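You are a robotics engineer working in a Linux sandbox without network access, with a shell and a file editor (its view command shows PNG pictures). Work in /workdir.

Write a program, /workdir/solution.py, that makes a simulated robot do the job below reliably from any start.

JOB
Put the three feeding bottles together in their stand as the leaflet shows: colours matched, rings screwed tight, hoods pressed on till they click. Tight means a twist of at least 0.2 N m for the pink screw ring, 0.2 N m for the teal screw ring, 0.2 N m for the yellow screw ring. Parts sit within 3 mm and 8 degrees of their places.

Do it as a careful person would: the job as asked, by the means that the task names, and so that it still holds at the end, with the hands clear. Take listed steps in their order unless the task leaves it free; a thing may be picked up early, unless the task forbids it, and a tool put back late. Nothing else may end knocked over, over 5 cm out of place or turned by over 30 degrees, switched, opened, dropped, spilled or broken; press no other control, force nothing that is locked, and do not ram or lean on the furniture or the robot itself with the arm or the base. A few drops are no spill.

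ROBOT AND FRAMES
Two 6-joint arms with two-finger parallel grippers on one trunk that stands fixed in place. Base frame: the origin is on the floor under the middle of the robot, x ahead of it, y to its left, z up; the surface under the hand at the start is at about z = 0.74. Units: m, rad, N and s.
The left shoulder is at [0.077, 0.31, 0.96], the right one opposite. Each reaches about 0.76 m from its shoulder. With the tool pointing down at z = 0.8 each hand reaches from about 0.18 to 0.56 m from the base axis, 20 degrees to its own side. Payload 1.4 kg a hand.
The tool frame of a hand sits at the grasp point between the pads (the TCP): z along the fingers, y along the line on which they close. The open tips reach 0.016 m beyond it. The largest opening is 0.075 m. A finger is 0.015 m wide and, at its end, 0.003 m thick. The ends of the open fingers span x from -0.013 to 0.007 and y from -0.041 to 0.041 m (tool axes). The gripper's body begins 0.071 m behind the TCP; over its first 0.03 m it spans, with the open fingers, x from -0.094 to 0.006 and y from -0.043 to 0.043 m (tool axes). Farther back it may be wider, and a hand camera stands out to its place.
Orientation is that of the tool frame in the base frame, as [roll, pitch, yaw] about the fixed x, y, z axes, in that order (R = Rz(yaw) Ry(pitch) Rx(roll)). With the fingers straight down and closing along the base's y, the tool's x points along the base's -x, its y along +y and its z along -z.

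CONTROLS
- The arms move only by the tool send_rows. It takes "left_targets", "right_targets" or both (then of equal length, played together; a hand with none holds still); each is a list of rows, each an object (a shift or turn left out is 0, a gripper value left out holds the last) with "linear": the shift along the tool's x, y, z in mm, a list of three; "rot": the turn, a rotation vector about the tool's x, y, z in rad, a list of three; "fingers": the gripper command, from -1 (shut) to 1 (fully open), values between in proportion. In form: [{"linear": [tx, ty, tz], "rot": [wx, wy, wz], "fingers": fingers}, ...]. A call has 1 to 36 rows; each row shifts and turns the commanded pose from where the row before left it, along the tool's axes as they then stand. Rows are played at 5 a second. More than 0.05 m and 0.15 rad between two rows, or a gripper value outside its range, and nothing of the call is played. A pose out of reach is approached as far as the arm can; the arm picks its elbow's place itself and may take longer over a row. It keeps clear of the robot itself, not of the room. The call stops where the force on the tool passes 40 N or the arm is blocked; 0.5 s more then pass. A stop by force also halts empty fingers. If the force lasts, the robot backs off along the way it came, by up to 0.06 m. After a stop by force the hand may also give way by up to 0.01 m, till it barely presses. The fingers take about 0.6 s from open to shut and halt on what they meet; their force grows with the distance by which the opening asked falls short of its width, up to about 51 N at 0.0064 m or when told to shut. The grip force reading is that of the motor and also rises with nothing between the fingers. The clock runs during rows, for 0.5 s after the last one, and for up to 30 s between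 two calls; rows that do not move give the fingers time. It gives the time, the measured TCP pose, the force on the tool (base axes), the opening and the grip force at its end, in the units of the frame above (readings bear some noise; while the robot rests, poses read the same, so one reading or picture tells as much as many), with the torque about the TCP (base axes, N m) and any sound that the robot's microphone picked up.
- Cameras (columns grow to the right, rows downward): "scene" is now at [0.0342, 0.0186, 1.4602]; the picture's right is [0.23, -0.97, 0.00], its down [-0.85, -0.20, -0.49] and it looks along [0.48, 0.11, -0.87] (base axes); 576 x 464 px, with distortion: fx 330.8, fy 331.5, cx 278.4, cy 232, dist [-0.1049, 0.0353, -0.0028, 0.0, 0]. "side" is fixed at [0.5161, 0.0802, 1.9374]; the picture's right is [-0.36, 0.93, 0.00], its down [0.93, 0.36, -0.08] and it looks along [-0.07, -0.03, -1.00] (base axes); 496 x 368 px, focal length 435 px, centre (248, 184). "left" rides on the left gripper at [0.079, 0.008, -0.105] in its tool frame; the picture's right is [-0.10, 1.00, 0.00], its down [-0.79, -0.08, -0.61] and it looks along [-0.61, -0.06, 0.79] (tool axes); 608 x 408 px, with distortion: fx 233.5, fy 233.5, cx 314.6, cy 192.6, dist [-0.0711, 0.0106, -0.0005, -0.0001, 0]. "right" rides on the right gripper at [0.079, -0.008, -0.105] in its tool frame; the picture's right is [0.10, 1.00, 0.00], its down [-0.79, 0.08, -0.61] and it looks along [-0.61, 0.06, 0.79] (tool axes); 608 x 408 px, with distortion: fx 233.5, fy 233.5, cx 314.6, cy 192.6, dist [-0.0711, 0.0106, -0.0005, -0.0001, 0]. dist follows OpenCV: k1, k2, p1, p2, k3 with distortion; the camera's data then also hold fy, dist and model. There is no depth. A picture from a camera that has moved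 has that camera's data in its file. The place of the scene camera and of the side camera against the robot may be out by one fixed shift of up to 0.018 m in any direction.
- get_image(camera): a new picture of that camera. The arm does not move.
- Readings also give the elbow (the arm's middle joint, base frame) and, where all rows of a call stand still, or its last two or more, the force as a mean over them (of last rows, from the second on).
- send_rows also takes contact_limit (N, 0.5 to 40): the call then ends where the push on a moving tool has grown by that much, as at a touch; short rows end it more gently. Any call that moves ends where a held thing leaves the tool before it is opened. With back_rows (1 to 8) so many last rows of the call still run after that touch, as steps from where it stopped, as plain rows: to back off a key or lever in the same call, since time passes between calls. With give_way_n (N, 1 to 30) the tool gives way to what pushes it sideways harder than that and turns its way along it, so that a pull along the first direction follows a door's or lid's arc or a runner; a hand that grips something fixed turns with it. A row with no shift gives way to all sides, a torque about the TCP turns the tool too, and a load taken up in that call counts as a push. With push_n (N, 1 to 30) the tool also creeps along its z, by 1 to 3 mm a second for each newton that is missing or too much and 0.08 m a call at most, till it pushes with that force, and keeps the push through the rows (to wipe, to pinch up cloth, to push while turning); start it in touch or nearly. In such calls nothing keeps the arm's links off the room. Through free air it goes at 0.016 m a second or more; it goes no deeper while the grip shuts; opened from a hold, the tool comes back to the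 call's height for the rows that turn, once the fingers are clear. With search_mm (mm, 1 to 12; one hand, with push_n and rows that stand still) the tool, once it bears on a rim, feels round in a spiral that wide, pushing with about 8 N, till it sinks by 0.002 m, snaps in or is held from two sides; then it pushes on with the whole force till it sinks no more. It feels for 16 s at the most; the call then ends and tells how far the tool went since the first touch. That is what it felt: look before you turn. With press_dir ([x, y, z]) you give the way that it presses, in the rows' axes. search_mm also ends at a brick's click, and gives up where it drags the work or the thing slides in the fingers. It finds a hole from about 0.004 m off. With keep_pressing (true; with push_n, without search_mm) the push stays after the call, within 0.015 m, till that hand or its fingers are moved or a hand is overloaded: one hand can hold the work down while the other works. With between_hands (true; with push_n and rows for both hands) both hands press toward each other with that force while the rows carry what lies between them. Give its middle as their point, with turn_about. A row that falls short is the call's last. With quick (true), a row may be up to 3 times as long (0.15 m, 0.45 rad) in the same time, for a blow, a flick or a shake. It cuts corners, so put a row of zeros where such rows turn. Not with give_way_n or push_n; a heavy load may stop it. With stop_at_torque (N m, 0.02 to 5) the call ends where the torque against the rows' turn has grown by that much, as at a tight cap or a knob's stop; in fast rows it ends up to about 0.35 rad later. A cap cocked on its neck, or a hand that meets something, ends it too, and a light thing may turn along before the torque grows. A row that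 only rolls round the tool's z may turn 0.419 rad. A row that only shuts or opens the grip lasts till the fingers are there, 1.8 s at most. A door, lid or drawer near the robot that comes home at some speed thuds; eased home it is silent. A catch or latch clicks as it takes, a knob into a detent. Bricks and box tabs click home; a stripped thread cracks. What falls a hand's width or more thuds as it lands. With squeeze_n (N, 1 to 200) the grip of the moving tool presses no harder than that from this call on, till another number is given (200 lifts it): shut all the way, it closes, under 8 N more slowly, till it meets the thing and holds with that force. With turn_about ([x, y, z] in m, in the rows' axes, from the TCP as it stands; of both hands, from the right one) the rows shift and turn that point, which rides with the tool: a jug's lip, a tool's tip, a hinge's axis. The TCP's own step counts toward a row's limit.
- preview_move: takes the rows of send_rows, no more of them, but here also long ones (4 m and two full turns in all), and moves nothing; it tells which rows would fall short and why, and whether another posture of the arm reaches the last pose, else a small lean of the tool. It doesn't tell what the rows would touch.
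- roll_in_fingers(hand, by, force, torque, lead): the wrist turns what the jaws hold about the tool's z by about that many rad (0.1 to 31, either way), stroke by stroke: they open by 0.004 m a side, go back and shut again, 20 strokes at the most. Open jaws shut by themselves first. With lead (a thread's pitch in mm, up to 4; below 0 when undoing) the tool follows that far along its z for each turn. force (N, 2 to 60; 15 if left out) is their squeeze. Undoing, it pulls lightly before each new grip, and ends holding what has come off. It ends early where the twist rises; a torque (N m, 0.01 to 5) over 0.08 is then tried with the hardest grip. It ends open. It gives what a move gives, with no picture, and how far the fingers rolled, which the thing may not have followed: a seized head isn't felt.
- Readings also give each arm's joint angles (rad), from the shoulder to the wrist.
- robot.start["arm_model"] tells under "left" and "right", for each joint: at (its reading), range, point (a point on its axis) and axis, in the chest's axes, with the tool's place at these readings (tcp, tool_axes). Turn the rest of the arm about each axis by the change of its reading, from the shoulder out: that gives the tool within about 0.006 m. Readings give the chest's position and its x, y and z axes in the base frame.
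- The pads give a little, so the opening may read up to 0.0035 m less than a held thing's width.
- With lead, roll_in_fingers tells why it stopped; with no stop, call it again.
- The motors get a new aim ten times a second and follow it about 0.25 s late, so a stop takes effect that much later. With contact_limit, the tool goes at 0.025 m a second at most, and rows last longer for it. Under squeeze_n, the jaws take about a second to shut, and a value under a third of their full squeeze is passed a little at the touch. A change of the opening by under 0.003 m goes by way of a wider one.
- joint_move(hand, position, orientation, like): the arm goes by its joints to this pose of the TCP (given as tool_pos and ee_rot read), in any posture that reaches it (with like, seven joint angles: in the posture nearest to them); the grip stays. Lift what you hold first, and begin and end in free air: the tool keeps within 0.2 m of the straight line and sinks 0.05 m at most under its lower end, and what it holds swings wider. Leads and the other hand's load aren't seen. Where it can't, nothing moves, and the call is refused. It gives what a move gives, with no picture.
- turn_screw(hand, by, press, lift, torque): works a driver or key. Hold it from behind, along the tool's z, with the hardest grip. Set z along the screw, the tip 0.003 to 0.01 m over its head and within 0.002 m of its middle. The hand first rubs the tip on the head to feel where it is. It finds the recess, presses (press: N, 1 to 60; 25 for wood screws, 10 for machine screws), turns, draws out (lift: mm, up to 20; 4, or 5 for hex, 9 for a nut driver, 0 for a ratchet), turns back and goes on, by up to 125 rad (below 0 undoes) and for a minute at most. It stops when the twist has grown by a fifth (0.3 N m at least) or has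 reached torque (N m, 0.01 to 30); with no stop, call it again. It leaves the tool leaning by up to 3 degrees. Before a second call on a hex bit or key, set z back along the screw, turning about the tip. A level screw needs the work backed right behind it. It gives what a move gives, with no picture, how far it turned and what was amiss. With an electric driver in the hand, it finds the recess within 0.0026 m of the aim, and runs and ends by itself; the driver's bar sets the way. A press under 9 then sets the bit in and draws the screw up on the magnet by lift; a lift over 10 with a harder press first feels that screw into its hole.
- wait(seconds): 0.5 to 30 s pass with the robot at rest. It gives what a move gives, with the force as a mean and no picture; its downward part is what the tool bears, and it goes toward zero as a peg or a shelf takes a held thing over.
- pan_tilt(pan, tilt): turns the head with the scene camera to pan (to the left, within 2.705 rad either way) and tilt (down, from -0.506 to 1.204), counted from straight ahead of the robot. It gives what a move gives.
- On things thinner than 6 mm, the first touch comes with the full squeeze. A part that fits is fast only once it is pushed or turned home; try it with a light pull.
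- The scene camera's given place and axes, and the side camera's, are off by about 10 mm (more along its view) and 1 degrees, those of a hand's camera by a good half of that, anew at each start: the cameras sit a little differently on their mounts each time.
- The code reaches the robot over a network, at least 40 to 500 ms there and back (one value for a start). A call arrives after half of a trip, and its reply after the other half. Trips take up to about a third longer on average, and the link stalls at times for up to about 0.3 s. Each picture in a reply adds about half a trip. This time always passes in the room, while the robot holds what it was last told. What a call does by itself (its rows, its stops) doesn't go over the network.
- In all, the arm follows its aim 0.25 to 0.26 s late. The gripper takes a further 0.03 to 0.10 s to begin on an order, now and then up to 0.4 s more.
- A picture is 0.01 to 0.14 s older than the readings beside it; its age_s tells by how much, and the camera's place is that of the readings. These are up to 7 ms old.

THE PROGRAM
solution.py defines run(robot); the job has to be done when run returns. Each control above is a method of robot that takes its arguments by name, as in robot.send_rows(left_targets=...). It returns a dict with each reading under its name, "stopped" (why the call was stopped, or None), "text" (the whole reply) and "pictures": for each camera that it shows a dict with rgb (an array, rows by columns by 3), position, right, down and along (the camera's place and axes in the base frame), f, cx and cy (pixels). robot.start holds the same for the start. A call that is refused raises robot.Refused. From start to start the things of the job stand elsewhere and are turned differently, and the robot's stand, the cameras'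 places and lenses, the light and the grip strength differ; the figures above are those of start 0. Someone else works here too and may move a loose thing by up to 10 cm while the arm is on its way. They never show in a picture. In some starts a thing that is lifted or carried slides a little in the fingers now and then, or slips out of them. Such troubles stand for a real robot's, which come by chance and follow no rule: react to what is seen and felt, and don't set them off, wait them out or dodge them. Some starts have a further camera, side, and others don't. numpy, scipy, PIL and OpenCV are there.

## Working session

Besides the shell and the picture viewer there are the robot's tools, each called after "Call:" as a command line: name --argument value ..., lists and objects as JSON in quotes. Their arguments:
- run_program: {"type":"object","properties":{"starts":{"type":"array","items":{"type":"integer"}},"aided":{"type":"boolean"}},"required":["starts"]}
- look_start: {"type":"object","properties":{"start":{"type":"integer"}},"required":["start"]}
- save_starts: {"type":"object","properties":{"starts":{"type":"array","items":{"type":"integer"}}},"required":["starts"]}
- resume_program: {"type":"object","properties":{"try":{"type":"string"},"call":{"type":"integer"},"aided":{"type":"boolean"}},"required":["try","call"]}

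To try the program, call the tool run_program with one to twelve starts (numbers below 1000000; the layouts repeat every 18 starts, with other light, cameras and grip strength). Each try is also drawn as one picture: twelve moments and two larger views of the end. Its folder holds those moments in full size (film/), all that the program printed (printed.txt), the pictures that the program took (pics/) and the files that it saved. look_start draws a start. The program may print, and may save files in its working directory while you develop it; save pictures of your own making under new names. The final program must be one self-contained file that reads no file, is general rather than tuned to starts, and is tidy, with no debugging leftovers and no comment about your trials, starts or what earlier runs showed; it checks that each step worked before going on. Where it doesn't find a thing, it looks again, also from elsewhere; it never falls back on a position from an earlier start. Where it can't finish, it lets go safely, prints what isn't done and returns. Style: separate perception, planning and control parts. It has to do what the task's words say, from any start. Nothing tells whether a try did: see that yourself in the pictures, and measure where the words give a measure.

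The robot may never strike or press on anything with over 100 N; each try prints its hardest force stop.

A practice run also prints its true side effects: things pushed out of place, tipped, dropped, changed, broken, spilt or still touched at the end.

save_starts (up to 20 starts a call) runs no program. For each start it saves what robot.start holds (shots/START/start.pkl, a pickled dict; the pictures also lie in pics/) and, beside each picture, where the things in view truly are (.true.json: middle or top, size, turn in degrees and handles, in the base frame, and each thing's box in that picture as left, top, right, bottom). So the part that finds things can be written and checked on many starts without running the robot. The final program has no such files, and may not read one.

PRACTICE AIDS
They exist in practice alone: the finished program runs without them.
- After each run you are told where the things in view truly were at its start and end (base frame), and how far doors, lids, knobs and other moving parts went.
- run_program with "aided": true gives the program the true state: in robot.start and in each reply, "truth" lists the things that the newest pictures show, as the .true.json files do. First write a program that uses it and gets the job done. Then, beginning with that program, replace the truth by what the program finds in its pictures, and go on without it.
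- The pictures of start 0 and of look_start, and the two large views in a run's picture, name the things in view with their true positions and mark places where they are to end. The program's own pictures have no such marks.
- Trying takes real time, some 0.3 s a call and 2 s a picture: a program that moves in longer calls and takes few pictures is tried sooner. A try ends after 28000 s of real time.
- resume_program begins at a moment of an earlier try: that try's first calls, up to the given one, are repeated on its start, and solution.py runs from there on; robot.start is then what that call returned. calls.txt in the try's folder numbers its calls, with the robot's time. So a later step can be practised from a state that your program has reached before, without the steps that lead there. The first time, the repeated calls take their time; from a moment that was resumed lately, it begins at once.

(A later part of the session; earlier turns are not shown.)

```bash
cd /workdir && ls && cat sm.sh lg.sh && wc -l src/*.py && cat cfg.json
```

```text
__pycache__
all10.sh
ba0.pkl
ba14.pkl
build.py
cal.py
cfg.json
dbg.py
dv.py
e1.py
e2.py
ed.py
ex.py
fallback_038.py
fit0.pkl
fit14.pkl
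geo.py
kin.py
lg.sh
m1.py
m2.py
m3.py
m4.py
m5.py
m6.py
m7.py
m8.py
m9.py
mock.py
mont.py
mv.py
off.py
par.sh
par2.sh
pics
pp.py
probe.py
runs
scr.py
sh.py
shots
sm.sh
sol.py
solution.py
src
src_035
src_036
src_038
start0
t1.py
t10.py
t11.py
t12.py
t13.py
t14.py
t15.py
t16.py
t17.py
t18.py
t19.py
t2.py
t20.py
t21.py
t22.py
t23.py
t24.py
t3.py
t30.py
t31.py
t32.py
t33.py
t34.py
t35.py
t36.py
t37.py
t38.py
t39.py
t4.py
t40.py
t41.py
t42.py
t43.py
t44.py
t5.py
t6.py
t7.py
t8.py
t9.py
th.pkl
tk.py
tr.py
v
#!/bin/bash
# summary of a batch
for d in $(ls -d runs/$1_start* | sort -V); do echo "== ${d#runs/} $(tail -1 $d/log.txt | cut -c1-30)"; grep -E "${2:-PRINT|CRASH|Error|FIND|ASKEW}" $d/log.txt | sed -E 's/ t[0-9]+ c[0-9]+ +/ /; s/ +/ /g; s/\[ /[/g; s/PRINT //; s/The (\w+) of the (\w+) bottle/\2 \1/' | uniq | cut -c1-${3:-120} | head -${4:-14}; done
#!/bin/bash
# lg.sh 034_6 from to [width] [pattern]
awk -v a=$2 -v b=$3 '$1>=a && $1<=b' runs/${1/_/_start}/log.txt | grep -E "${5:-.}" | sed -E 's/ t[0-9]+ c[0-9]+ +/ /; s/ +/ /g; s/\[ /[/g; s/([0-9]{2})\.[0-9]?([] ])/\1\2/g; s/ \]/]/g; s/(handle|feeding|screw|teat) (collar|bottle|ring|hood)/\2/; s/ (pink|teal|yellow|blue|white) (collar|bottle|ring|hood|teat|straw) \[/ \2 [/g' | cut -c1-${4:-170}
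   313 src/a_base.py
   896 src/b_see.py
   466 src/c_plan.py
   168 src/d_control.py
   528 src/e_job.py
     4 src/z_debug.py
  2375 total
{"tries":5,"calls":1400}
```

```bash
cd /workdir && cat src/a_base.py src/e_job.py
```

```text
"""Put three feeding bottles together in their stand, in the order of the leaflet.

Models      geometry, arm kinematics and the shapes of the robot and of the things
Perception  colour classes, outline fitting, and one Kalman filter over things, arms and cameras
Planning    a height map for collisions; grasps, views, relay spots and paths
Control     arm motion with friction compensation, pressing and gripping
Job         the steps of the leaflet, each one checked before the next

Lengths are in metres unless given with MM; poses are 4 x 4 matrices in the base frame.
"""
from collections import Counter, namedtuple
from copy import copy
from dataclasses import dataclass, replace
from functools import cached_property, lru_cache
from itertools import permutations, product

import cv2
import numpy as np
from scipy import ndimage
from scipy.spatial.transform import Rotation

# ======================================================================================
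# Models: geometry
# ======================================================================================

MM = 0.001
DEG = np.pi / 180
X, Y, Z = np.eye(3)
TABLE = 0.74
HANDS = ("left", "right")
COLOURS = ("pink", "teal", "yellow")
STEPS = ("bottle", "collar", "straw", "teat", "ring", "hood")

inv = np.linalg.inv


def norm(vectors):
    return np.linalg.norm(vectors, axis=-1)


def shift(vectors):
    """Pose(s) that only translate."""
    vectors = np.asarray(vectors, float)
    out = np.zeros(vectors.shape[:-1] + (4, 4)) + np.eye(4)
    out[..., :3, 3] = vectors
    return out


def spin(axis, angles):
    """Pose(s) that only turn about a unit axis."""
    angles = np.asarray(angles, float)[..., None, None]
    x, y, z = axis
    cross = np.array([[0, -z, y, 0], [z, 0, -x, 0], [-y, x, 0, 0], [0, 0, 0, 0]])
    return np.eye(4) + np.sin(angles) * cross + (1 - np.cos(angles)) * (cross @ cross)


def small_move(delta):
    """The pose made of a shift and a rotation vector."""
    out = shift(delta[:3])
    out[:3, :3] = cv2.Rodrigues(np.array(delta[3:], float))[0]
    return out


def delta_of(pose):
    """The shift and the rotation vector of a pose."""
    return np.r_[pose[:3, 3], Rotation.from_matrix(pose[:3, :3]).as_rotvec()]


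def about(point, motion):
    """The motion(s) carried out about a point instead of the origin."""
    return shift(point) @ motion @ shift(-point)


def carry(poses, points):
    """Points (n, 3) taken through one pose or through many."""
    return points @ np.swapaxes(poses[..., :3, :3], -1, -2) + poses[..., None, :3, 3]


def adjoint(pose):
    """Takes a small move in the pose's own axes to the same move in the base frame."""
    out = np.zeros((6, 6))
    out[:3, :3] = out[3:, 3:] = pose[:3, :3]
    out[:3, 3:] = np.cross(pose[:3, 3], pose[:3, :3].T).T
    return out


def tilt_of(pose):
    return np.arccos(np.clip(pose[..., 2, 2], -1, 1))


def yaw_of(pose):
    return np.arctan2(pose[..., 1, 0], pose[..., 0, 0])


def wrap(angle, period=2 * np.pi):
    return (angle + period / 2) % period - period / 2


def ramp(value, low, high):
    return np.clip((value - low) / (high - low), 0, 1)


def resample(values, at, wanted):
    return np.stack([np.interp(wanted, at, column) for column in values.T], 1)


def combine(*choices):
    """All products that take one pose from each choice."""
    out = np.eye(4)[None]
    for choice in choices:
        out = (out[:, None] @ np.reshape(choice, (1, -1, 4, 4))).reshape(-1, 4, 4)
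    return out


DOWN = spin(Y, np.pi)
PRESS = np.r_[-Z, 0, 0, 0]

# ======================================================================================
# Models: arm kinematics
# ======================================================================================

ARM_BASE = {"left": np.array([0.06, 0.3, 0.96]), "right": np.array([0.06, -0.3, 0.96])}
LINKS = shift([[0, 0, 0], [0.02, 0, 0], [0, 0, 0.264], [0.245, 0, 0.06], [0.074, 0, 0], [0, 0, 0]])
JOINT_AXES = np.array([Z, Y, Y, Y, Z, X])
TOOL_LINK = shift([0.1663, 0, -0.044]) @ spin(Y, np.pi / 2)
STRAIGHT_ELBOW = -np.arctan2(0.245, 0.06)
JOINT_LOW = np.array([-2.5, -1.53, STRAIGHT_ELBOW + 0.1, -1.53, -1.53, -2.05])
JOINT_HIGH = np.array([2.5, 2.05, 1.48, 1.53, 1.53, 2.05])
COMPLIANCE = np.array([0.0135, 0.0135, 0.0135, 0.1085, 0.1085, 0.1085])
LINK_MASSES = np.array([0, 1.4, 1.0, 0.45, 0.4, 0.6])
MASS_CENTRES = np.array([[0, 0, 0], [0, 0, 0.132], [0.1225, 0, 0.03], [0.037, 0, 0], [0.02, 0, 0], [0.08, 0, -0.005]])


def link_frames(joints):
    """Frames of the six links and of the tool, (..., 7, 4, 4), from the arm's base."""
    frames, pose = [], np.eye(4)
    for i in range(6):
        pose = pose @ LINKS[i] @ spin(JOINT_AXES[i], joints[..., i])
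        frames.append(pose)
    return np.stack(frames + [pose @ TOOL_LINK], axis=-3)


def solve_joints(tools):
    """Elbow-up joint angles for tool pose(s) given from the arm's base; NaN where too far."""
    hand = tools @ inv(TOOL_LINK)
    wrist = hand[..., :3, 3]
    swing = np.arctan2(wrist[..., 1], wrist[..., 0])
    axes = spin(Z, -swing) @ hand
    pitch = np.arctan2(-axes[..., 2, 0], axes[..., 0, 0])
    out = np.hypot(wrist[..., 0], wrist[..., 1]) - 0.02 - 0.074 * np.cos(pitch)
    up = wrist[..., 2] + 0.074 * np.sin(pitch)
    upper, fore, span = 0.264, np.hypot(0.245, 0.06), np.hypot(out, up)
    with np.errstate(invalid="ignore"):
        shoulder = np.arctan2(out, up) - np.arccos((upper**2 + span**2 - fore**2) / (2 * upper * span))
        elbow = np.pi - np.arccos((upper**2 + fore**2 - span**2) / (2 * upper * fore)) + STRAIGHT_ELBOW
    return np.stack([swing, shoulder, elbow, pitch - shoulder - elbow, np.arcsin(np.clip(axes[..., 1, 0], -1, 1)),
                     np.arctan2(-axes[..., 1, 2], axes[..., 1, 1])], axis=-1)


def joint_lines(frames):
    """A point on each joint's axis, and the axes."""
    return frames[..., :6, :3, 3], (frames[..., :6, :3, :3] @ JOINT_AXES[..., None])[..., 0]


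def yielding(joints, point, wrench):
    """How far the joints' commands have to lead for the tool to exert a force and a moment at a point (from the arm's base)."""
    origins, axes = joint_lines(link_frames(joints))
    motions = np.concatenate([np.cross(axes, point[..., None, :] - origins), axes], -1)
    return COMPLIANCE * (motions * wrench[..., None, :]).sum(-1)


def gravity_torques(joints):
    frames = link_frames(joints)
    origins, axes = joint_lines(frames)
    centres = origins + (frames[:6, :3, :3] @ MASS_CENTRES[..., None])[..., 0]
    borne = np.triu(np.tile(LINK_MASSES, (6, 1)))
    moments = borne @ centres - borne.sum(1)[:, None] * origins
    return 9.81 * (moments[:, 0] * axes[:, 1] - moments[:, 1] * axes[:, 0])


# ======================================================================================
# Models: shapes, as lists of convex pieces (the builders take millimetres)
# ======================================================================================

# colour None is the thing's own; a flat piece lies under all else; only sharp pieces give outlines
Piece = namedtuple("Piece", "points colour flat sharp", defaults=(None, False, True))


class Shape:
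    def __init__(self, pieces, centre=0.0):
        self.pieces = [piece._replace(points=(piece.points - centre * Z) * MM) for piece in pieces]
        self.points = np.concatenate([piece.points for piece in self.pieces])
        self.starts = np.cumsum([0] + [len(piece.points) for piece in self.pieces])
        self.radius = norm(self.points).max()


def revolve(profile, angles):
    return np.array([(r * np.cos(a), r * np.sin(a), z) for r, z in profile for a in angles])


def solid(profile, at=(0, 0), **looks):
    return Piece(revolve(profile, np.arange(32) * np.pi / 16) + (*at, 0), **looks)


def hoop(profile):
    return [Piece(revolve(profile, (2 * i + np.arange(3)) * np.pi / 16)) for i in range(16)]


def block(xs, ys, zs, **looks):
    return Piece(np.array(list(product(xs, ys, zs)), float), **looks)


def rod(path, radius):
    """A round rod along a path of (x, z) points."""
    ball = radius * revolve([(np.cos(a), np.sin(a)) for a in np.arange(-2, 3) * 0.6], np.arange(10) * np.pi / 5)
    return [Piece(np.r_[ball + (a[0], 0, a[1]), ball + (b[0], 0, b[1])]) for a, b in zip(path, path[1:])]


def slab(length, width, heights, corner, **looks):
    core = [(x, y, 0) for x in np.linspace(-1, 1, 13) for y in np.linspace(-1, 1, 5) if max(abs(x), abs(y)) == 1]
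    core = np.array(core) * (length / 2 - corner, width / 2 - corner, 0)
    post = revolve([(corner, z) for z in heights], np.arange(12) * np.pi / 6)
    return Piece((core[:, None] + post).reshape(-1, 3), flat=True, **looks)


def tray(length, width, fixtures):
    """A rimmed tray with round fixtures, each given as x, y, radius and height."""
    x, y = length / 2, width / 2
    rims = [block((s * x, s * (x - 4)), (7 - y, y - 7), (0, 11.5), flat=True) for s in (-1, 1)]
    rims += [block((7 - x, x - 7), (s * y, s * (y - 4)), (0, 11.5), flat=True) for s in (-1, 1)]
    return [slab(length, width, (0, 4), 10)] + rims + [solid([(r, 4), (r, h)], at, sharp=False) for *at, r, h in fixtures]


WELLS = {"pink": (-125, 5), "teal": (0, 5), "yellow": (125, 5)}
LEAFLET_LEAN = spin(Y, 30 * DEG)
HANDLE = [(29, 51.7), (42.1, 51.5), (50, 43.3), (51.9, 27.5), (47.8, 13), (43.4, 5.2)]
SHAPES = {
    "bottle": Shape([solid([(26.4, 0.5), (27.6, 2.5), (27.4, 95.5), (24.6, 99.5), (21, 103)]),
                     solid([(21.3, 103), (21.3, 123.4)])], 62),
    "collar": Shape(hoop([(22.2, 48.1), (28.1, 48.1), (28.1, 54.8), (22.2, 54.8)])
                    + rod(HANDLE, 4) + rod([(-x, z) for x, z in HANDLE], 4), 28),
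    "straw": Shape([solid([(3.4, z), (3.4, z + 20)]) for z in (0.7, 20, 40)]
                   + [solid([(7.2, 60), (15.8, 65), (18, 70)]), solid([(20.7, 70), (20.7, 72)]),
                      solid([(14, 72), (12.5, 81.7)])], 41),
    "teat": Shape([solid([(21.3, 0.4), (21.3, 2.5)]), solid([(17.3, 2.5), (17.8, 12), (14.8, 19), (7, 26)]),
                   solid([(6.5, 26), (5.9, 34.5), (4.6, 38.4), (3.5, 39.5)])], 20),
    "ring": Shape(hoop([(23, 0.3), (28.3, 0.3), (28.3, 13.5), (24.7, 19.8), (17.6, 19.8), (17.6, 17.6)]), 10),
    "hood": Shape([solid([(27.1, 0), (27.2, 10), (26.1, 28.6)]),
                   solid([(26.1, 28.6), (20.8, 42.4), (12.8, 49.8), (0, 52)])], 26),
    "stand": Shape([slab(370.3, 85, [27.7], 12), slab(370, 85, (0, 27), 12, sharp=False)]
                   + [solid([(23, 17)], at, colour=colour, sharp=False) for colour, at in WELLS.items()]
                   + [solid([(7.2, 28)], (at[0] + side, -28.9), colour=colour)
                      for colour, at in WELLS.items() for side in (-36, 36)]),
    "tube tray": Shape(tray(319, 265, [(x, y, r, h) for y in (-88, 0, 88) for x, r, h in
                                       ((120, 17.3, 67), (41, 19, 9.5), (-38, 9, 9.5), (-117.5, 16, 9.5))])),
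    "post tray": Shape(tray(299, 234, [(x, y, r, h) for x in (-92, 0, 92) for y, r, h in
                                       ((46.6, 25.5, 54), (46.6, 20, 64), (-70.4, 31, 12))])),
    "leaflet": Shape([Piece(carry(LEAFLET_LEAN, block((0, 1), (-211, 211), (z, z + 10)).points)) for z in range(0, 300, 10)]),
}

# cross-sections of a finger: z, x of its back, x of its front, thickness
FINGER = [(16, -4.1, 5.9, 2.5), (12, -9.3, 5.9, 3.6), (-7.3, -23.2, 6.1, 6.5), (-24, -32.8, 6.3, 12.5),
          (-38, -43.1, 6.4, 18.6), (-46, -62, 6.5, 22), (-54, -94, 6.5, 23), (-62, -94, 6.5, 23)]
CAMERA_AT = np.array([79.0, 0, -105])


def finger_pieces(gap, sections):
    def section(side, z, back, front, thickness):
        return [(x, side * (gap / 2 + y), z) for x in (back, front) for y in (0, thickness)]
    return [Piece(np.array(section(side, *a) + section(side, *b)))
            for side in (-1, 1) for a, b in zip(sections, sections[1:])]


@lru_cache(None)
def gripper_shape(gap):
    """What a hand's camera sees of its gripper at an opening in millimetres."""
    body = finger_pieces(gap, FINGER[4:]) + [block((-20, 6), (-46, 46), (-68, -52)), block((-94, 6), (-46, 46), (-84, -68)),
                                             block((-74, -14), (-30, 30), (-135, -84))]
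    return Shape(finger_pieces(gap + 0.5, FINGER[:5]) + [piece._replace(sharp=False) for piece in body])


# how a thing may rest on a level surface: tilt about its x axis, spread of that tilt (degrees) and of its height (mm)
UPRIGHT, PROPPED, PERCHED = (0, 0.4, 0.4), (20, 10, 3), (0, 12, 6)
RESTS = {
    "bottle": [UPRIGHT, (90, 3, 3)],
    "collar": [(0, 4, 4), (60, 9, 4), (180, 5, 3)],
    "straw": [(78, 5, 3), (180, 3, 2)],
    "teat": [UPRIGHT, PROPPED, (114, 8, 3)],
    "ring": [UPRIGHT, PROPPED, (180, 6, 2)],
    "hood": [UPRIGHT, PROPPED, (95, 8, 3), (170, 10, 3)],
}
# height of each part's centre over the centre of its bottle, once in place
SEATS = {"collar": 17.3 * MM, "straw": 33 * MM, "teat": 84 * MM, "ring": 59 * MM, "hood": 90 * MM}
BOTTLE_IN_WELL = 68 * MM
RING_ON_THREAD = 65 * MM
HOOD_ON_RING = 95 * MM
THREAD_PITCH = 4 * MM
THREAD_TURN = 535 * DEG
TIGHT = 0.35

# heights over a part's resting place: clear of all, about to touch, as far as the fingers take it, and still good;
# and how far aside it is tried again if it catches
Entry = namedtuple("Entry", "clear touch aim good aside")
ENTRIES = {kind: Entry(*np.array(lengths) * MM) for kind, lengths in {
    "bottle": (40, 29, -3, 11, 3.2), "collar": (45, 27, 2, 14, 0), "straw": (84, 30, 14, 24, 5),
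    "teat": (28, 15, 1, 7, 2.5), "ring": (60, 17, 0, 5, 2.2), "hood": (48, 9, -1, 3, 2.5)}.items()}


def usual_rests(kind):
    return RESTS.get(kind, [UPRIGHT])[:2 if kind == "collar" else 1]



# ======================================================================================
# The job
# ======================================================================================

# how hard a bottle is pressed down, in N: while all of it is turned, along the free thread, and at the thread's end
LIGHT_PRESS, EASY_PRESS, FIRM_PRESS = 1, 16, 27
TASKS = STEPS + ("handles",)


class Job:
    TRIES = 8

    def __init__(self, robot):
        self.world = World()
        self.link = Link(robot, self.world)
        self.planner = Planner(self.world)
        self.arms = {hand: Arm(self.link, hand) for hand in HANDS}
        self.bottles = {part.colour: part for part in self.world.parts if part.kind == "bottle"}
        self.done = set()
        self.turned = dict.fromkeys(COLOURS, 0.0)
        self.hemmed_in = set()

    # ---- moving

    def go(self, arm, joints):
        other = self.arms[HANDS[arm.hand == "left"]]
        if joints is not PARKED[arm.hand]:
            self.park(other)
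        if not np.isfinite(joints).all():
            raise Trouble(f"out of the {arm.hand} arm's reach")
        arm.travel(self.planner.path(arm.hand, joints, arm.gap, arm.load))

    def park(self, arm):
        if norm(arm.tool.joints - PARKED[arm.hand]) > 0.2:
            self.go(arm, PARKED[arm.hand])

    # ---- looking

    def look(self, camera, review=()):
< truncated lines 353-557 >
...al
        self.attach(part, colour, goal)
        self.let_go(arm)

    def attach(self, part, colour, pose):
        """Take it that a part sits in its place, and moves with its bottle from now on."""
        parent = self.world.stand if part.kind == "bottle" else self.bottles[colour]
        part.place(parent, inv(parent.pose) @ pose, 0.6, (0.3, 0.3, 6))
        part.may_have_fallen = False
        self.doubt_stand(colour)

    def doubt_stand(self, colour):
        """Work on a bottle may shift it in its well, and the stand on the table."""
        stand, bottle = self.world.stand, self.bottles[colour]
        stand.loosen(stand.spread((0.7, 0.7, 0), (0, 0, 0.3)))
        if bottle.parent is stand:
            bottle.loosen(bottle.spread((0.6, 0.6, 0), 0))

    def press_home(self, arm, goal):
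        """Press a hood down, harder and harder, till it clicks or the push is far more than a click takes."""
        pose, force = self.carrying(arm, goal, -3 * MM), 0
        for wanted in np.minimum((7, 10, 14, 19), press_limit(arm.tool.joints[None])[0]):
            arm.push([pose] * 4, np.linspace(force, wanted, 4)[:, None] * PRESS, goal[:3, 3])
            force = wanted
            if arm.heard_click:
                break
        arm.push([pose] * 4, np.linspace(force, 1, 4)[:, None] * PRESS, goal[:3, 3])

    def check_seated(self, arm, part, colour):
        """Look whether a part sits straight and fully down; if it does not, its step is to be done again."""
        used, askew = [], []
        while len(used) < 3 and len(askew) < 2:
            self.look_at(arm, part, arm.tool.pose, used)
            picture = self.link.picture(arm.hand)
            self.world.track(picture, leave_out=[part])
            seen, pose = self.world.seen_askew(picture, part)
            if seen and pose is None:
                return
            askew += [pose] if seen else []
            used.append(picture.camera.position)
        if askew:
            part.place(None, askew[-1], 2.5, 5)
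        else:
            seat = part.parent, part.local
            part.lose()
            self.find([part])
            if not part.known:
                part.place(*seat, 0.6, (0.3, 0.3, 6))
                return
        raise Trouble(f"the {part} is not in its seat")

    # ---- screwing

    def grip_to_turn(self, part, angle, press):
        """Grip a ring or hood where it can best be turned; gives the arm, its pose and the stroke."""
        stand = self.world.stand.pose
        sides = (stand @ spin(Z, np.array([-30, 0, 30, 150, 180, 210]) * DEG))[:, :3, 0] if press == FIRM_PRESS else [np.zeros(3)]

        def worth(stroke):
            return stroke.merit - 0.3 * (norm(self.arms[stroke.hand].tool.position - part.position) + stroke.side @ stand[:3, 1])

        stroke = max((self.planner.stroke(hand, part, abs(angle), press, side) for hand in HANDS for side in sides), key=worth)
        if stroke.start is None:
            raise Trouble(f"no way to turn the {part}")
        arm, site = self.arms[stroke.hand], SITES[part.kind][0]
        start = spin(Z, -stroke.angle * (angle < 0)) @ stroke.start
        arm.open(STROKE_OPENING)
        self.go(arm, arm.tool.solve(shift(part.position + 0.03 * Z) @ start))
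        self.look(arm.hand)
        pose = shift(part.position) @ start
        arm.settle(pose, site.contact)
        arm.grip(200)
        if abs(arm.gap / MM + 1 - site.width) > 3:
            arm.open(STROKE_OPENING)
            raise Trouble(f"the fingers did not close well on the {part}")
        return arm, pose, stroke

    def twist(self, part, angle, press, wedge=0.0):
        """One stroke of up to an angle, clockwise if positive; gives the angle turned and whether the twist grew tight.

        The bottle is loose in its well. It is pressed down to keep it from turning along; for
        the hard end of the thread it is also leant, so that it wedges against the wall of the well.
        """
        arm, pose, stroke = self.grip_to_turn(part, angle, press)
        centre, leaning, wrench = part.position, stroke.side.any(), holding(stroke.side, stroke.press, wedge)

        def held(turn, lean):
            sunk = THREAD_PITCH * turn / (2 * np.pi) * (press != LIGHT_PRESS)
            return wedging(centre, stroke.side, lean) @ shift(-sunk * Z) @ about(centre, spin(Z, -turn)) @ pose

        shares = np.linspace(0, 1, 6)
        phases = [(lean, 3 * lean * PRESS) for lean in shares if leaning] + [(1, wrench * share) for share in shares[1:]]
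        stopped = arm.push([held(0, lean) for lean, _ in phases], [push for _, push in phases], centre)
        if not stopped:
            turns = np.linspace(0, np.sign(angle) * stroke.angle, 2 + int(stroke.angle / (3 if leaning else 7) / DEG))
            stopped = arm.push([held(turn, 1) for turn in turns], [wrench] * len(turns), centre, stop_at_torque=TIGHT)
        turned = np.sign(angle) * (wrap(-np.sign(angle) * yaw_of(arm.tool.pose @ inv(held(0, 1))) - 2.5) + 2.5)
        arm.push([held(turned, lean) for lean, _ in phases[::-1]] + [held(turned, 0)],
                 [push * (not stopped) for _, push in phases[::-1]] + [0 * PRESS], centre)
        arm.open(STROKE_OPENING)
        arm.glide(backed_off(arm.tool.pose, 0.022), speed=6 * MM, learn=False)
        self.doubt_stand(part.colour)
        return turned, "torque" in (stopped or "")

    def handle_turn(self, colour, doubt):
        """Look how far a bottle's handles stand turned, anticlockwise, from the line of the stand."""
        collar = self.world.part("collar", colour)
        arm = min(self.arms.values(), key=lambda arm: norm(arm.tool.position - collar.position))
        collar.loosen(collar.spread(0, (0, 0, doubt)))
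        used = []
        for _ in range(4):
            if used:
                self.look_at(arm, collar, arm.tool.pose, used[1:])
            picture = self.link.picture(arm.hand)
            self.world.track(picture, leave_out=[collar])
            if self.world.find_turn(picture, collar):
                break
            used.append(picture.camera.position)
        return wrap(yaw_of(collar.pose) - yaw_of(self.world.stand.pose), np.pi)

    def screw(self, ring):
        """Turn a ring down its thread until the twist is high, or until it takes the held-down bottle along."""
        colour, handles, hard_strokes = ring.colour, self.handle_turn(ring.colour, 2), 0
        for _ in range(30):
            left = THREAD_TURN - self.turned[colour]
            firm = left < 50 * DEG or hard_strokes > 0
            angle = np.clip(left + 8 * DEG, 18 * DEG, 60 * DEG) if firm else left - 35 * DEG
            turned, tight = self.twist(ring, angle, FIRM_PRESS if firm else EASY_PRESS, 0.38 + 0.1 * hard_strokes)
            before, handles = handles, self.handle_turn(colour, 10)
            along = wrap(before - handles - 45 * DEG, np.pi) + 45 * DEG
            self.turned[colour] += turned - along
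            sunk = THREAD_PITCH * min(self.turned[colour], THREAD_TURN) / (2 * np.pi)
            ring.place(ring.parent, shift((RING_ON_THREAD - sunk) * Z), 0.3, 0)
            hard_strokes = (hard_strokes + 1) * (tight or along > 4 * DEG + 0.05 * turned)
            if hard_strokes and self.turned[colour] > THREAD_TURN - (4, 4, 60, 200, 200)[hard_strokes - 1] * DEG:
                return
            if hard_strokes > 4:
                break
        raise Trouble(f"the {ring} does not get tight")

    def align_handles(self, grip, tolerance):
        """Turn a whole bottle, by its tight ring or its hood, until the handles are in line."""
        for _ in range(5):
            off = self.handle_turn(grip.colour, 5)
            if abs(off) < tolerance:
                return
            self.twist(grip, off, LIGHT_PRESS)
        raise Trouble(f"the {grip.colour} handles are not in line")

    # ---- the steps

    def assemble(self, part, colour):
        """Do one step on one bottle, from whatever state it is in."""
        seat = self.world.seat(part.kind, colour)
        fell_in = part.may_have_fallen and norm(part.position - seat[:3, 3]) < 5 * MM and tilt_of(part.pose) < 8 * DEG
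        if fell_in and part.kind != "hood" and not self.holder(part):
            self.attach(part, colour, shift(seat[:3, 3]) @ spin(Z, yaw_of(part.pose)))
            self.check_seated(self.nearer_arm(part), part, colour)
        for _ in range(4):
            if part.rides_on(self.world.stand):
                break
            arm = self.holder(part) or self.pick(part, colour)
            goal, final = self.route(part, colour).best_goal(arm.hand, arm.site)
            if final:
                self.aim(arm, colour, goal)
                goal, final = self.route(part, colour).best_goal(arm.hand, arm.site)
            if final:
                self.put_on(arm, colour, goal)
                if not (part.kind == "hood" and arm.heard_click):
                    self.check_seated(arm, part, colour)
            else:
                self.set_down(arm, goal)
        if not part.rides_on(self.world.stand):
            raise Trouble(f"the {part} is still on the table")
        if part.kind == "ring":
            self.screw(part)
            self.align_handles(part, 3.5 * DEG)

    def aim(self, arm, colour, goal):
        """Look at the seat past the load, from close to where the arm will work."""
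        bottle, stand, used = self.bottles[colour], self.world.stand, []
        near = self.carrying(arm, goal, ENTRIES[arm.load.kind].clear)
        for _ in range(3):
            before = self.world.well(colour)[:3, 3]
            heights = [-0.039] if arm.load is bottle else [0.065, 0.045, 0]
            points = before + revolve([(0.03, height) for height in heights], np.arange(10) * np.pi / 5)
            self.go(arm, self.planner.view(arm.hand, points, arm.gap, arm.load, near, self.world.parts_at(shift(before)),
                                           0.17 + 0.03 * len(used), used))
            seen = self.look(arm.hand) & {stand, *self.world.parts_at(self.world.well(colour))}
            if seen and norm(self.world.well(colour)[:3, 3] - before) < 0.012:
                return
            used.append(self.world.cameras[arm.hand].position)
        stand.misses += 2
        raise Trouble("the stand is not where it was")

    def next_task(self, kind, colours, tries):
        """The part and the bottle to go on with; like parts are shared out so that they travel least."""
        for colour in colours:
            for part in self.world.parts_at(self.world.well(colour)):
                if part.kind == kind:
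                    return part, colour
        parts = [part for part in self.world.parts if part.kind == kind and part.known and not part.rides_on(self.world.stand)]
        held = [part for part in parts if part.parent is not None]
        pairs = [(part, colour) for part in held or parts for colour in colours if part.colour == colour or part.colour not in COLOURS]
        if not pairs:
            raise Trouble(f"no {kind} is to be seen")
        if held or len(pairs) == 1:
            return min(pairs, key=lambda pair: norm(pair[0].position - self.world.well(pair[1])[:3, 3]))
        costs = {pair: min(self.route(*pair).best_pick().cost, 99) for pair in pairs}
        count = min(len(parts), len(colours))
        plans = [list(zip(some, order)) for some in permutations(parts, count) for order in permutations(colours, count)]
        plan = min(plans, key=lambda plan: sum(costs.get(pair, 999) for pair in plan))
        return min(plan, key=lambda pair: costs.get(pair, 999) + 10 * tries[kind, pair[1]])

    def put_aside(self, arm):
        """Set the load down wherever that is easiest."""
        self.set_down(arm, self.planner.nearest_rest(arm.hand, arm.load, arm.site.opening * MM))

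    def bring_forward(self, part):
        """Move a part to a handier place if the standing bottles would later bar the way to it."""
        colour = part.colour if part.colour in COLOURS else "teal"
        later = Route(self.planner, part, self.world.seat(part.kind, colour), "later").best_pick().cost
        self.hemmed_in = {part}
        for _ in range(4 * (later > 25 and self.route(part, colour).best_pick().cost < later - 12)):
            try:
                arm = self.holder(part) or self.pick(part, colour)
                self.set_down(arm, self.route(part, colour).best_goal(arm.hand, arm.site)[0])
                break
            except Trouble as trouble:
                print(f"Bringing the {part} forward: {trouble}")
        self.hemmed_in = set()

    def prepare(self, kind, colours):
        """Free the hands of other parts, and find what a step needs."""
        for arm in self.arms.values():
            if arm.load and (arm.load.kind != kind or arm.load.colour in set(COLOURS) - set(colours)):
                self.put_aside(arm)
        needed = [thing for thing in self.world.things if thing.kind in (kind, "stand") and thing.parent is None]
        if any(thing.misses > 1 or not thing.known for thing in needed):
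            self.find(needed)

    def work(self):
        """Go on with the earliest step that is not done, until none is left or its bottle is given up."""
        self.survey()
        for part in self.world.parts:
            if part.known and part.kind != "bottle":
                self.bring_forward(part)
        tries = Counter()
        while todo := [(kind, colour) for kind in TASKS for colour in COLOURS
                       if (kind, colour) not in self.done and max(tries[task, colour] for task in TASKS) < self.TRIES]:
            kind, colour = todo[0]
            colours = [other for step, other in todo if step == kind]
            try:
                self.prepare(kind, colours)
                if kind == "handles":
                    self.align_handles(self.world.part("hood", colour), 5 * DEG)
                else:
                    part, colour = self.next_task(kind, colours, tries)
                    self.assemble(part, colour)
                self.done.add((kind, colour))
            except Trouble as trouble:
                print(f"The {kind} of the {colour} bottle: {trouble}")
                tries[kind, colour] += 1

    def finish(self):
        """Put down whatever is still held, take the hands away, and say what is left undone."""
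        for arm in self.arms.values():
            try:
                if arm.load:
                    self.put_aside(arm)
                arm.open(Arm.WIDEST)
                self.park(arm)
            except Trouble as trouble:
                print(f"The {arm.hand} arm stays where it is: {trouble}")
        left = [f"{kind} of the {colour} bottle" for kind in TASKS for colour in COLOURS if (kind, colour) not in self.done]
        print("Not done: " + ", ".join(left) if left else "All three bottles are put together.")


def run(robot):
    job = Job(robot)
    try:
        job.work()
    except Trouble as trouble:
        print(trouble)
    job.finish()
```

```bash
cd /workdir && sed -n 38,248p src/e_job.py
```

```text
    def look(self, camera, review=()):
        """Take a picture and bring the world up to date; gives the things seen."""
        picture = self.link.picture(camera)
        return self.world.track(picture) | self.world.discover(picture, review)

    def look_at(self, arm, thing, near=None, used=()):
        points = carry(thing.pose, thing.shape.points)
        points = points[points[:, 2] > points[:, 2].max() - 0.05]
        subject = [thing] + self.world.parts_at(thing.pose) * (thing.kind != "collar")
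        self.go(arm, self.planner.view(arm.hand, points[:: len(points) // 15], arm.gap, arm.load, near, subject,
                                       0.17 + 0.03 * len(used), used))

    def inspect(self, arm, thing, near=None):
        """Look at a thing from close by, and from elsewhere if it is not seen; tells whether it was."""
        used = []
        for _ in range(3):
            self.look_at(arm, thing, near, used)
            before = thing.pose
            if thing in self.look(arm.hand, [thing]):
                if norm(thing.position - before[:3, 3]) < 0.012:
                    return True
            used.append(self.world.cameras[arm.hand].position)
        return False

    def overview(self):
        """Look at the whole table with the head's camera."""
        for arm in self.arms.values():
            self.park(arm)
        return self.look("scene")

    def sweep(self, arm, spots, until=lambda: False):
        """Look down at spots of the table from high up."""
        for spot in spots:
            if until():
                break
            points = spot + revolve([(0.05, 0.03), (0.11, 0.03)], np.arange(8) * np.pi / 4)
            self.go(arm, self.planner.view(arm.hand, points, arm.gap, subject=self.world.things, distance=0.33))
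            self.look(arm.hand, [part for part in self.world.parts if part.kind in ("straw", "collar")])

    def tour(self, until=lambda: False):
        """Look at every region of the table with the hands' cameras."""
        table, half = self.world.table
        for hand, side in (("right", -1), ("left", 1)):
            spots = np.array([(-0.7, 0.05), (-0.2, 0.05), (-0.1, 0.4), (-0.1, 0.7), (-0.65, 0.75), (-0.65, 0.45)])
            self.sweep(self.arms[hand], carry(table, np.c_[spots * half * (1, side), np.zeros(len(spots))]), until)

    def survey(self):
        """Raise the arms out of the way, learn how the cameras sit, and find everything."""
        world = self.world
        for arm in self.arms.values():
            arm.synchronise()
            arm.travel(densify(np.array([arm.tool.joints, PARKED[arm.hand]]), 0.025))
        self.link.call("pan_tilt", pan=0.2, tilt=1.0)
        scene = self.link.picture("scene")
        world.find_table(scene)
        world.find_leaflet(scene)
        world.discover(scene)
        for arm, opening in product(self.arms.values(), (0.038, 0.056, 0.075)):
            arm.open(opening)
            world.measure(self.link.picture(arm.hand), world.grippers[arm.hand])
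        self.tour()
        world.find_table(scene)
        world.find_leaflet(scene)
        self.tour(lambda: all(thing.times_seen > 1 for thing in world.things if thing is not world.leaflet))

    def find(self, things):
        """Look everywhere for things that are lost."""
        def all_found():
            return not any(thing.lost for thing in things)

        for thing in things:
            thing.may_have_fallen |= thing.lost
        self.overview()
        self.tour(all_found)

    # ---- taking and setting down

    def nearer_arm(self, thing):
        return self.arms[min(HANDS, key=lambda hand: norm(thing.position - ARM_BASE[hand]))]

    def holder(self, part):
        return next((arm for arm in self.arms.values() if arm.load is part), None)

    def route(self, part, colour):
        return Route(self.planner, part, self.world.seat(part.kind, colour), "early" if part in self.hemmed_in else "now")

    def pick(self, part, colour):
        """Take a part with whichever hand serves best; gives that arm."""
        pick = self.route(part, colour).best_pick()
        for _ in range(3):
            arm = self.arms.get(pick.hand) or self.nearer_arm(part)
            part.loosen(part.spread((2, 2, 0), (0, 0, 2)))
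            if not self.inspect(arm, part, None if pick.hand is None else part.pose @ pick.grasp):
                part.misses += 2
                raise Trouble(f"the {part} is not where it was")
            pick = self.route(part, colour).best_pick(arm.hand)
            if pick.hand == arm.hand:
                break
        else:
            raise Trouble(f"no way to take the {part}")
        arm.open(pick.site.opening * MM)
        before, target = part.pose, part.pose @ pick.grasp
        part.tried_grasps.append(target)
        over_top = np.clip(carry(before, part.shape.points)[:, 2].max() - target[2, 3] + 0.022, 0.025, 0.055)
        hovers = arm.tool.solve(backed_off(target, np.linspace(over_top, 0.025, 5)[:, None]))
        self.go(arm, hovers[np.argmax(np.isfinite(posture_cost(hovers - arm.tool.offset)))])
        self.look(arm.hand)
        if norm(part.position - before[:3, 3]) > 5 * MM:
            raise Trouble(f"the {part} has moved")
        self.close_on(arm, part, pick)
        arm.glide(backed_off(arm.tool.pose, ENTRIES[part.kind].clear if self.world.parts_at(before) else 0.03), learn=False)
        self.look(arm.hand)
        return arm

    def close_on(self, arm, part, pick):
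        target, site = part.pose @ pick.grasp, pick.site
        arm.settle(backed_off(target, 0.016), site.contact, tries=2)
        arm.settle(target, site.contact, tries=3)
        arm.grip(SQUEEZE[part.kind])
        if abs(arm.gap / MM + 1 - site.width) > max(5, 0.2 * site.width):
            arm.open(site.opening * MM)
            arm.glide(backed_off(target, 0.04), learn=False)
            part.loosen(part.spread((6, 6, 1), (1, 1, 6)))
            part.may_have_fallen = True
            raise Trouble(f"the fingers did not close well on the {part}")
        part.place(arm.tool, site.squared(inv(arm.tool.pose) @ part.pose), (0.7, 0.4, 0.7),
                   3 if part.kind in ("collar", "straw") else 0.7, site.contact)
        arm.load, arm.site = part, site

    def hover(self, arm, goal, height):
        """Carry the load to a height over its goal, and look at how it lies in the fingers."""
        self.go(arm, arm.tool.solve(shift(height * Z) @ goal @ inv(arm.load.local)))
        self.look(arm.hand)

    @staticmethod
    def carrying(arm, goal, height=0.0):
        """The tool pose that holds the load at a height over a goal."""
        return shift(height * Z) @ goal @ inv(arm.load.local)

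    def let_go(self, arm):
        arm.load.tried_grasps = []
        arm.open(arm.site.opening * MM)
        arm.glide(backed_off(arm.tool.pose, 0.03), speed=6 * MM, learn=False)

    def set_down(self, arm, goal):
        """Put the load on the table."""
        part = arm.load
        self.hover(arm, goal, 0.03)
        arm.settle(self.carrying(arm, goal, 6 * MM), tries=2)
        arm.glide(self.carrying(arm, goal, -1 * MM), speed=2 * MM, learn=False)
        part.place(None, shift((part.position - goal[:3, 3]) * (1, 1, 0)) @ goal, (4, 4, 1), 4)
        self.let_go(arm)

    # ---- putting parts on

    @staticmethod
    def is_down(arm, goal):
        part = arm.load
        return part.position[2] - goal[2, 3] < ENTRIES[part.kind].good or part.kind == "hood" and arm.heard_click

    def lower(self, arm, goal):
        """Lower the load straight into its seat; where it catches on a rim, lift it and try a little to each side."""
        part, entry = arm.load, ENTRIES[arm.load.kind]
        foot = carry(part.local, part.shape.points[:, 2].min() * Z)[0]
        inward = np.arctan2(*(ARM_BASE[arm.hand] - goal[:3, 3])[1::-1])
        for aside in np.r_[[0 * Z], revolve([(entry.aside, 0)], inward + np.array([0, 90, 270, 180]) * DEG)]:
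            if aside.any():
                arm.glide(shift(8 * MM * Z) @ arm.tool.pose, self.carrying(arm, shift(aside) @ goal, entry.touch + 6 * MM), learn=False)
            arm.settle(self.carrying(arm, shift(aside) @ goal, entry.touch), foot)
            arm.glide(self.carrying(arm, shift(aside) @ goal, entry.aim), speed=2.5 * MM, learn=False)
            if self.is_down(arm, goal):
                return

    def slip_over(self, arm, goal):
        """Hook one side of a collar over the neck, draw it in against the neck, then level and lower it."""
        entry, underside = ENTRIES["collar"], 20 * MM * Z

        def hooked(side, degrees, aside, height):
            tipped = about(underside, spin(X, -side * degrees * DEG))
            return self.carrying(arm, goal @ shift(side * aside * MM * Y) @ tipped, entry.touch + height * MM)

        ways = np.array([[hooked(side, tip, 4, 9), hooked(side, tip, 4, 0), hooked(side, tip, -2, 0), hooked(side, 0, -1, -5)]
                         for tip in (14, 8) for side in (-1, 1)])
        terrain = Terrain(self.world, self.world.parts_at(goal))
        costs = self.planner.costs(terrain, arm.hand, ways[:, 1], arm.gap, lift=0.017) + (0, 0, 8, 8)
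        first, *rest = ways[np.argmin(costs)]
        arm.settle(first, arm.site.contact)
        arm.glide(*rest, self.carrying(arm, goal, entry.aim), speed=2.5 * MM, learn=False)

    def put_on(self, arm, colour, goal):
        """Take the load into its seat, and feel by its height whether it got there."""
        part, entry = arm.load, ENTRIES[arm.load.kind]
        turn = inv(self.world.seat(part.kind, colour)) @ goal
        self.hover(arm, goal, entry.clear)
        moved, goal = goal[:3, 3], self.world.seat(part.kind, colour) @ turn
        if norm(goal[:3, 3] - moved) > 8 * MM:
            raise Trouble("the stand has moved")
        arm.heard_click = False
        (self.slip_over if part.kind == "collar" else self.lower)(arm, goal)
        if not self.is_down(arm, goal):
            arm.glide(self.carrying(arm, goal, entry.clear), learn=False)
            self.doubt_stand(colour)
            raise Trouble(f"the {part} did not go down into its seat")
        if part.kind == "hood":
            self.press_home(arm, goal)
            goal = shift((SEATS["hood"] - HOOD_ON_RING) * Z) @ goal
        self.attach(part, colour, goal)
        self.let_go(arm)

    def attach(self, part, colour, pose):
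```

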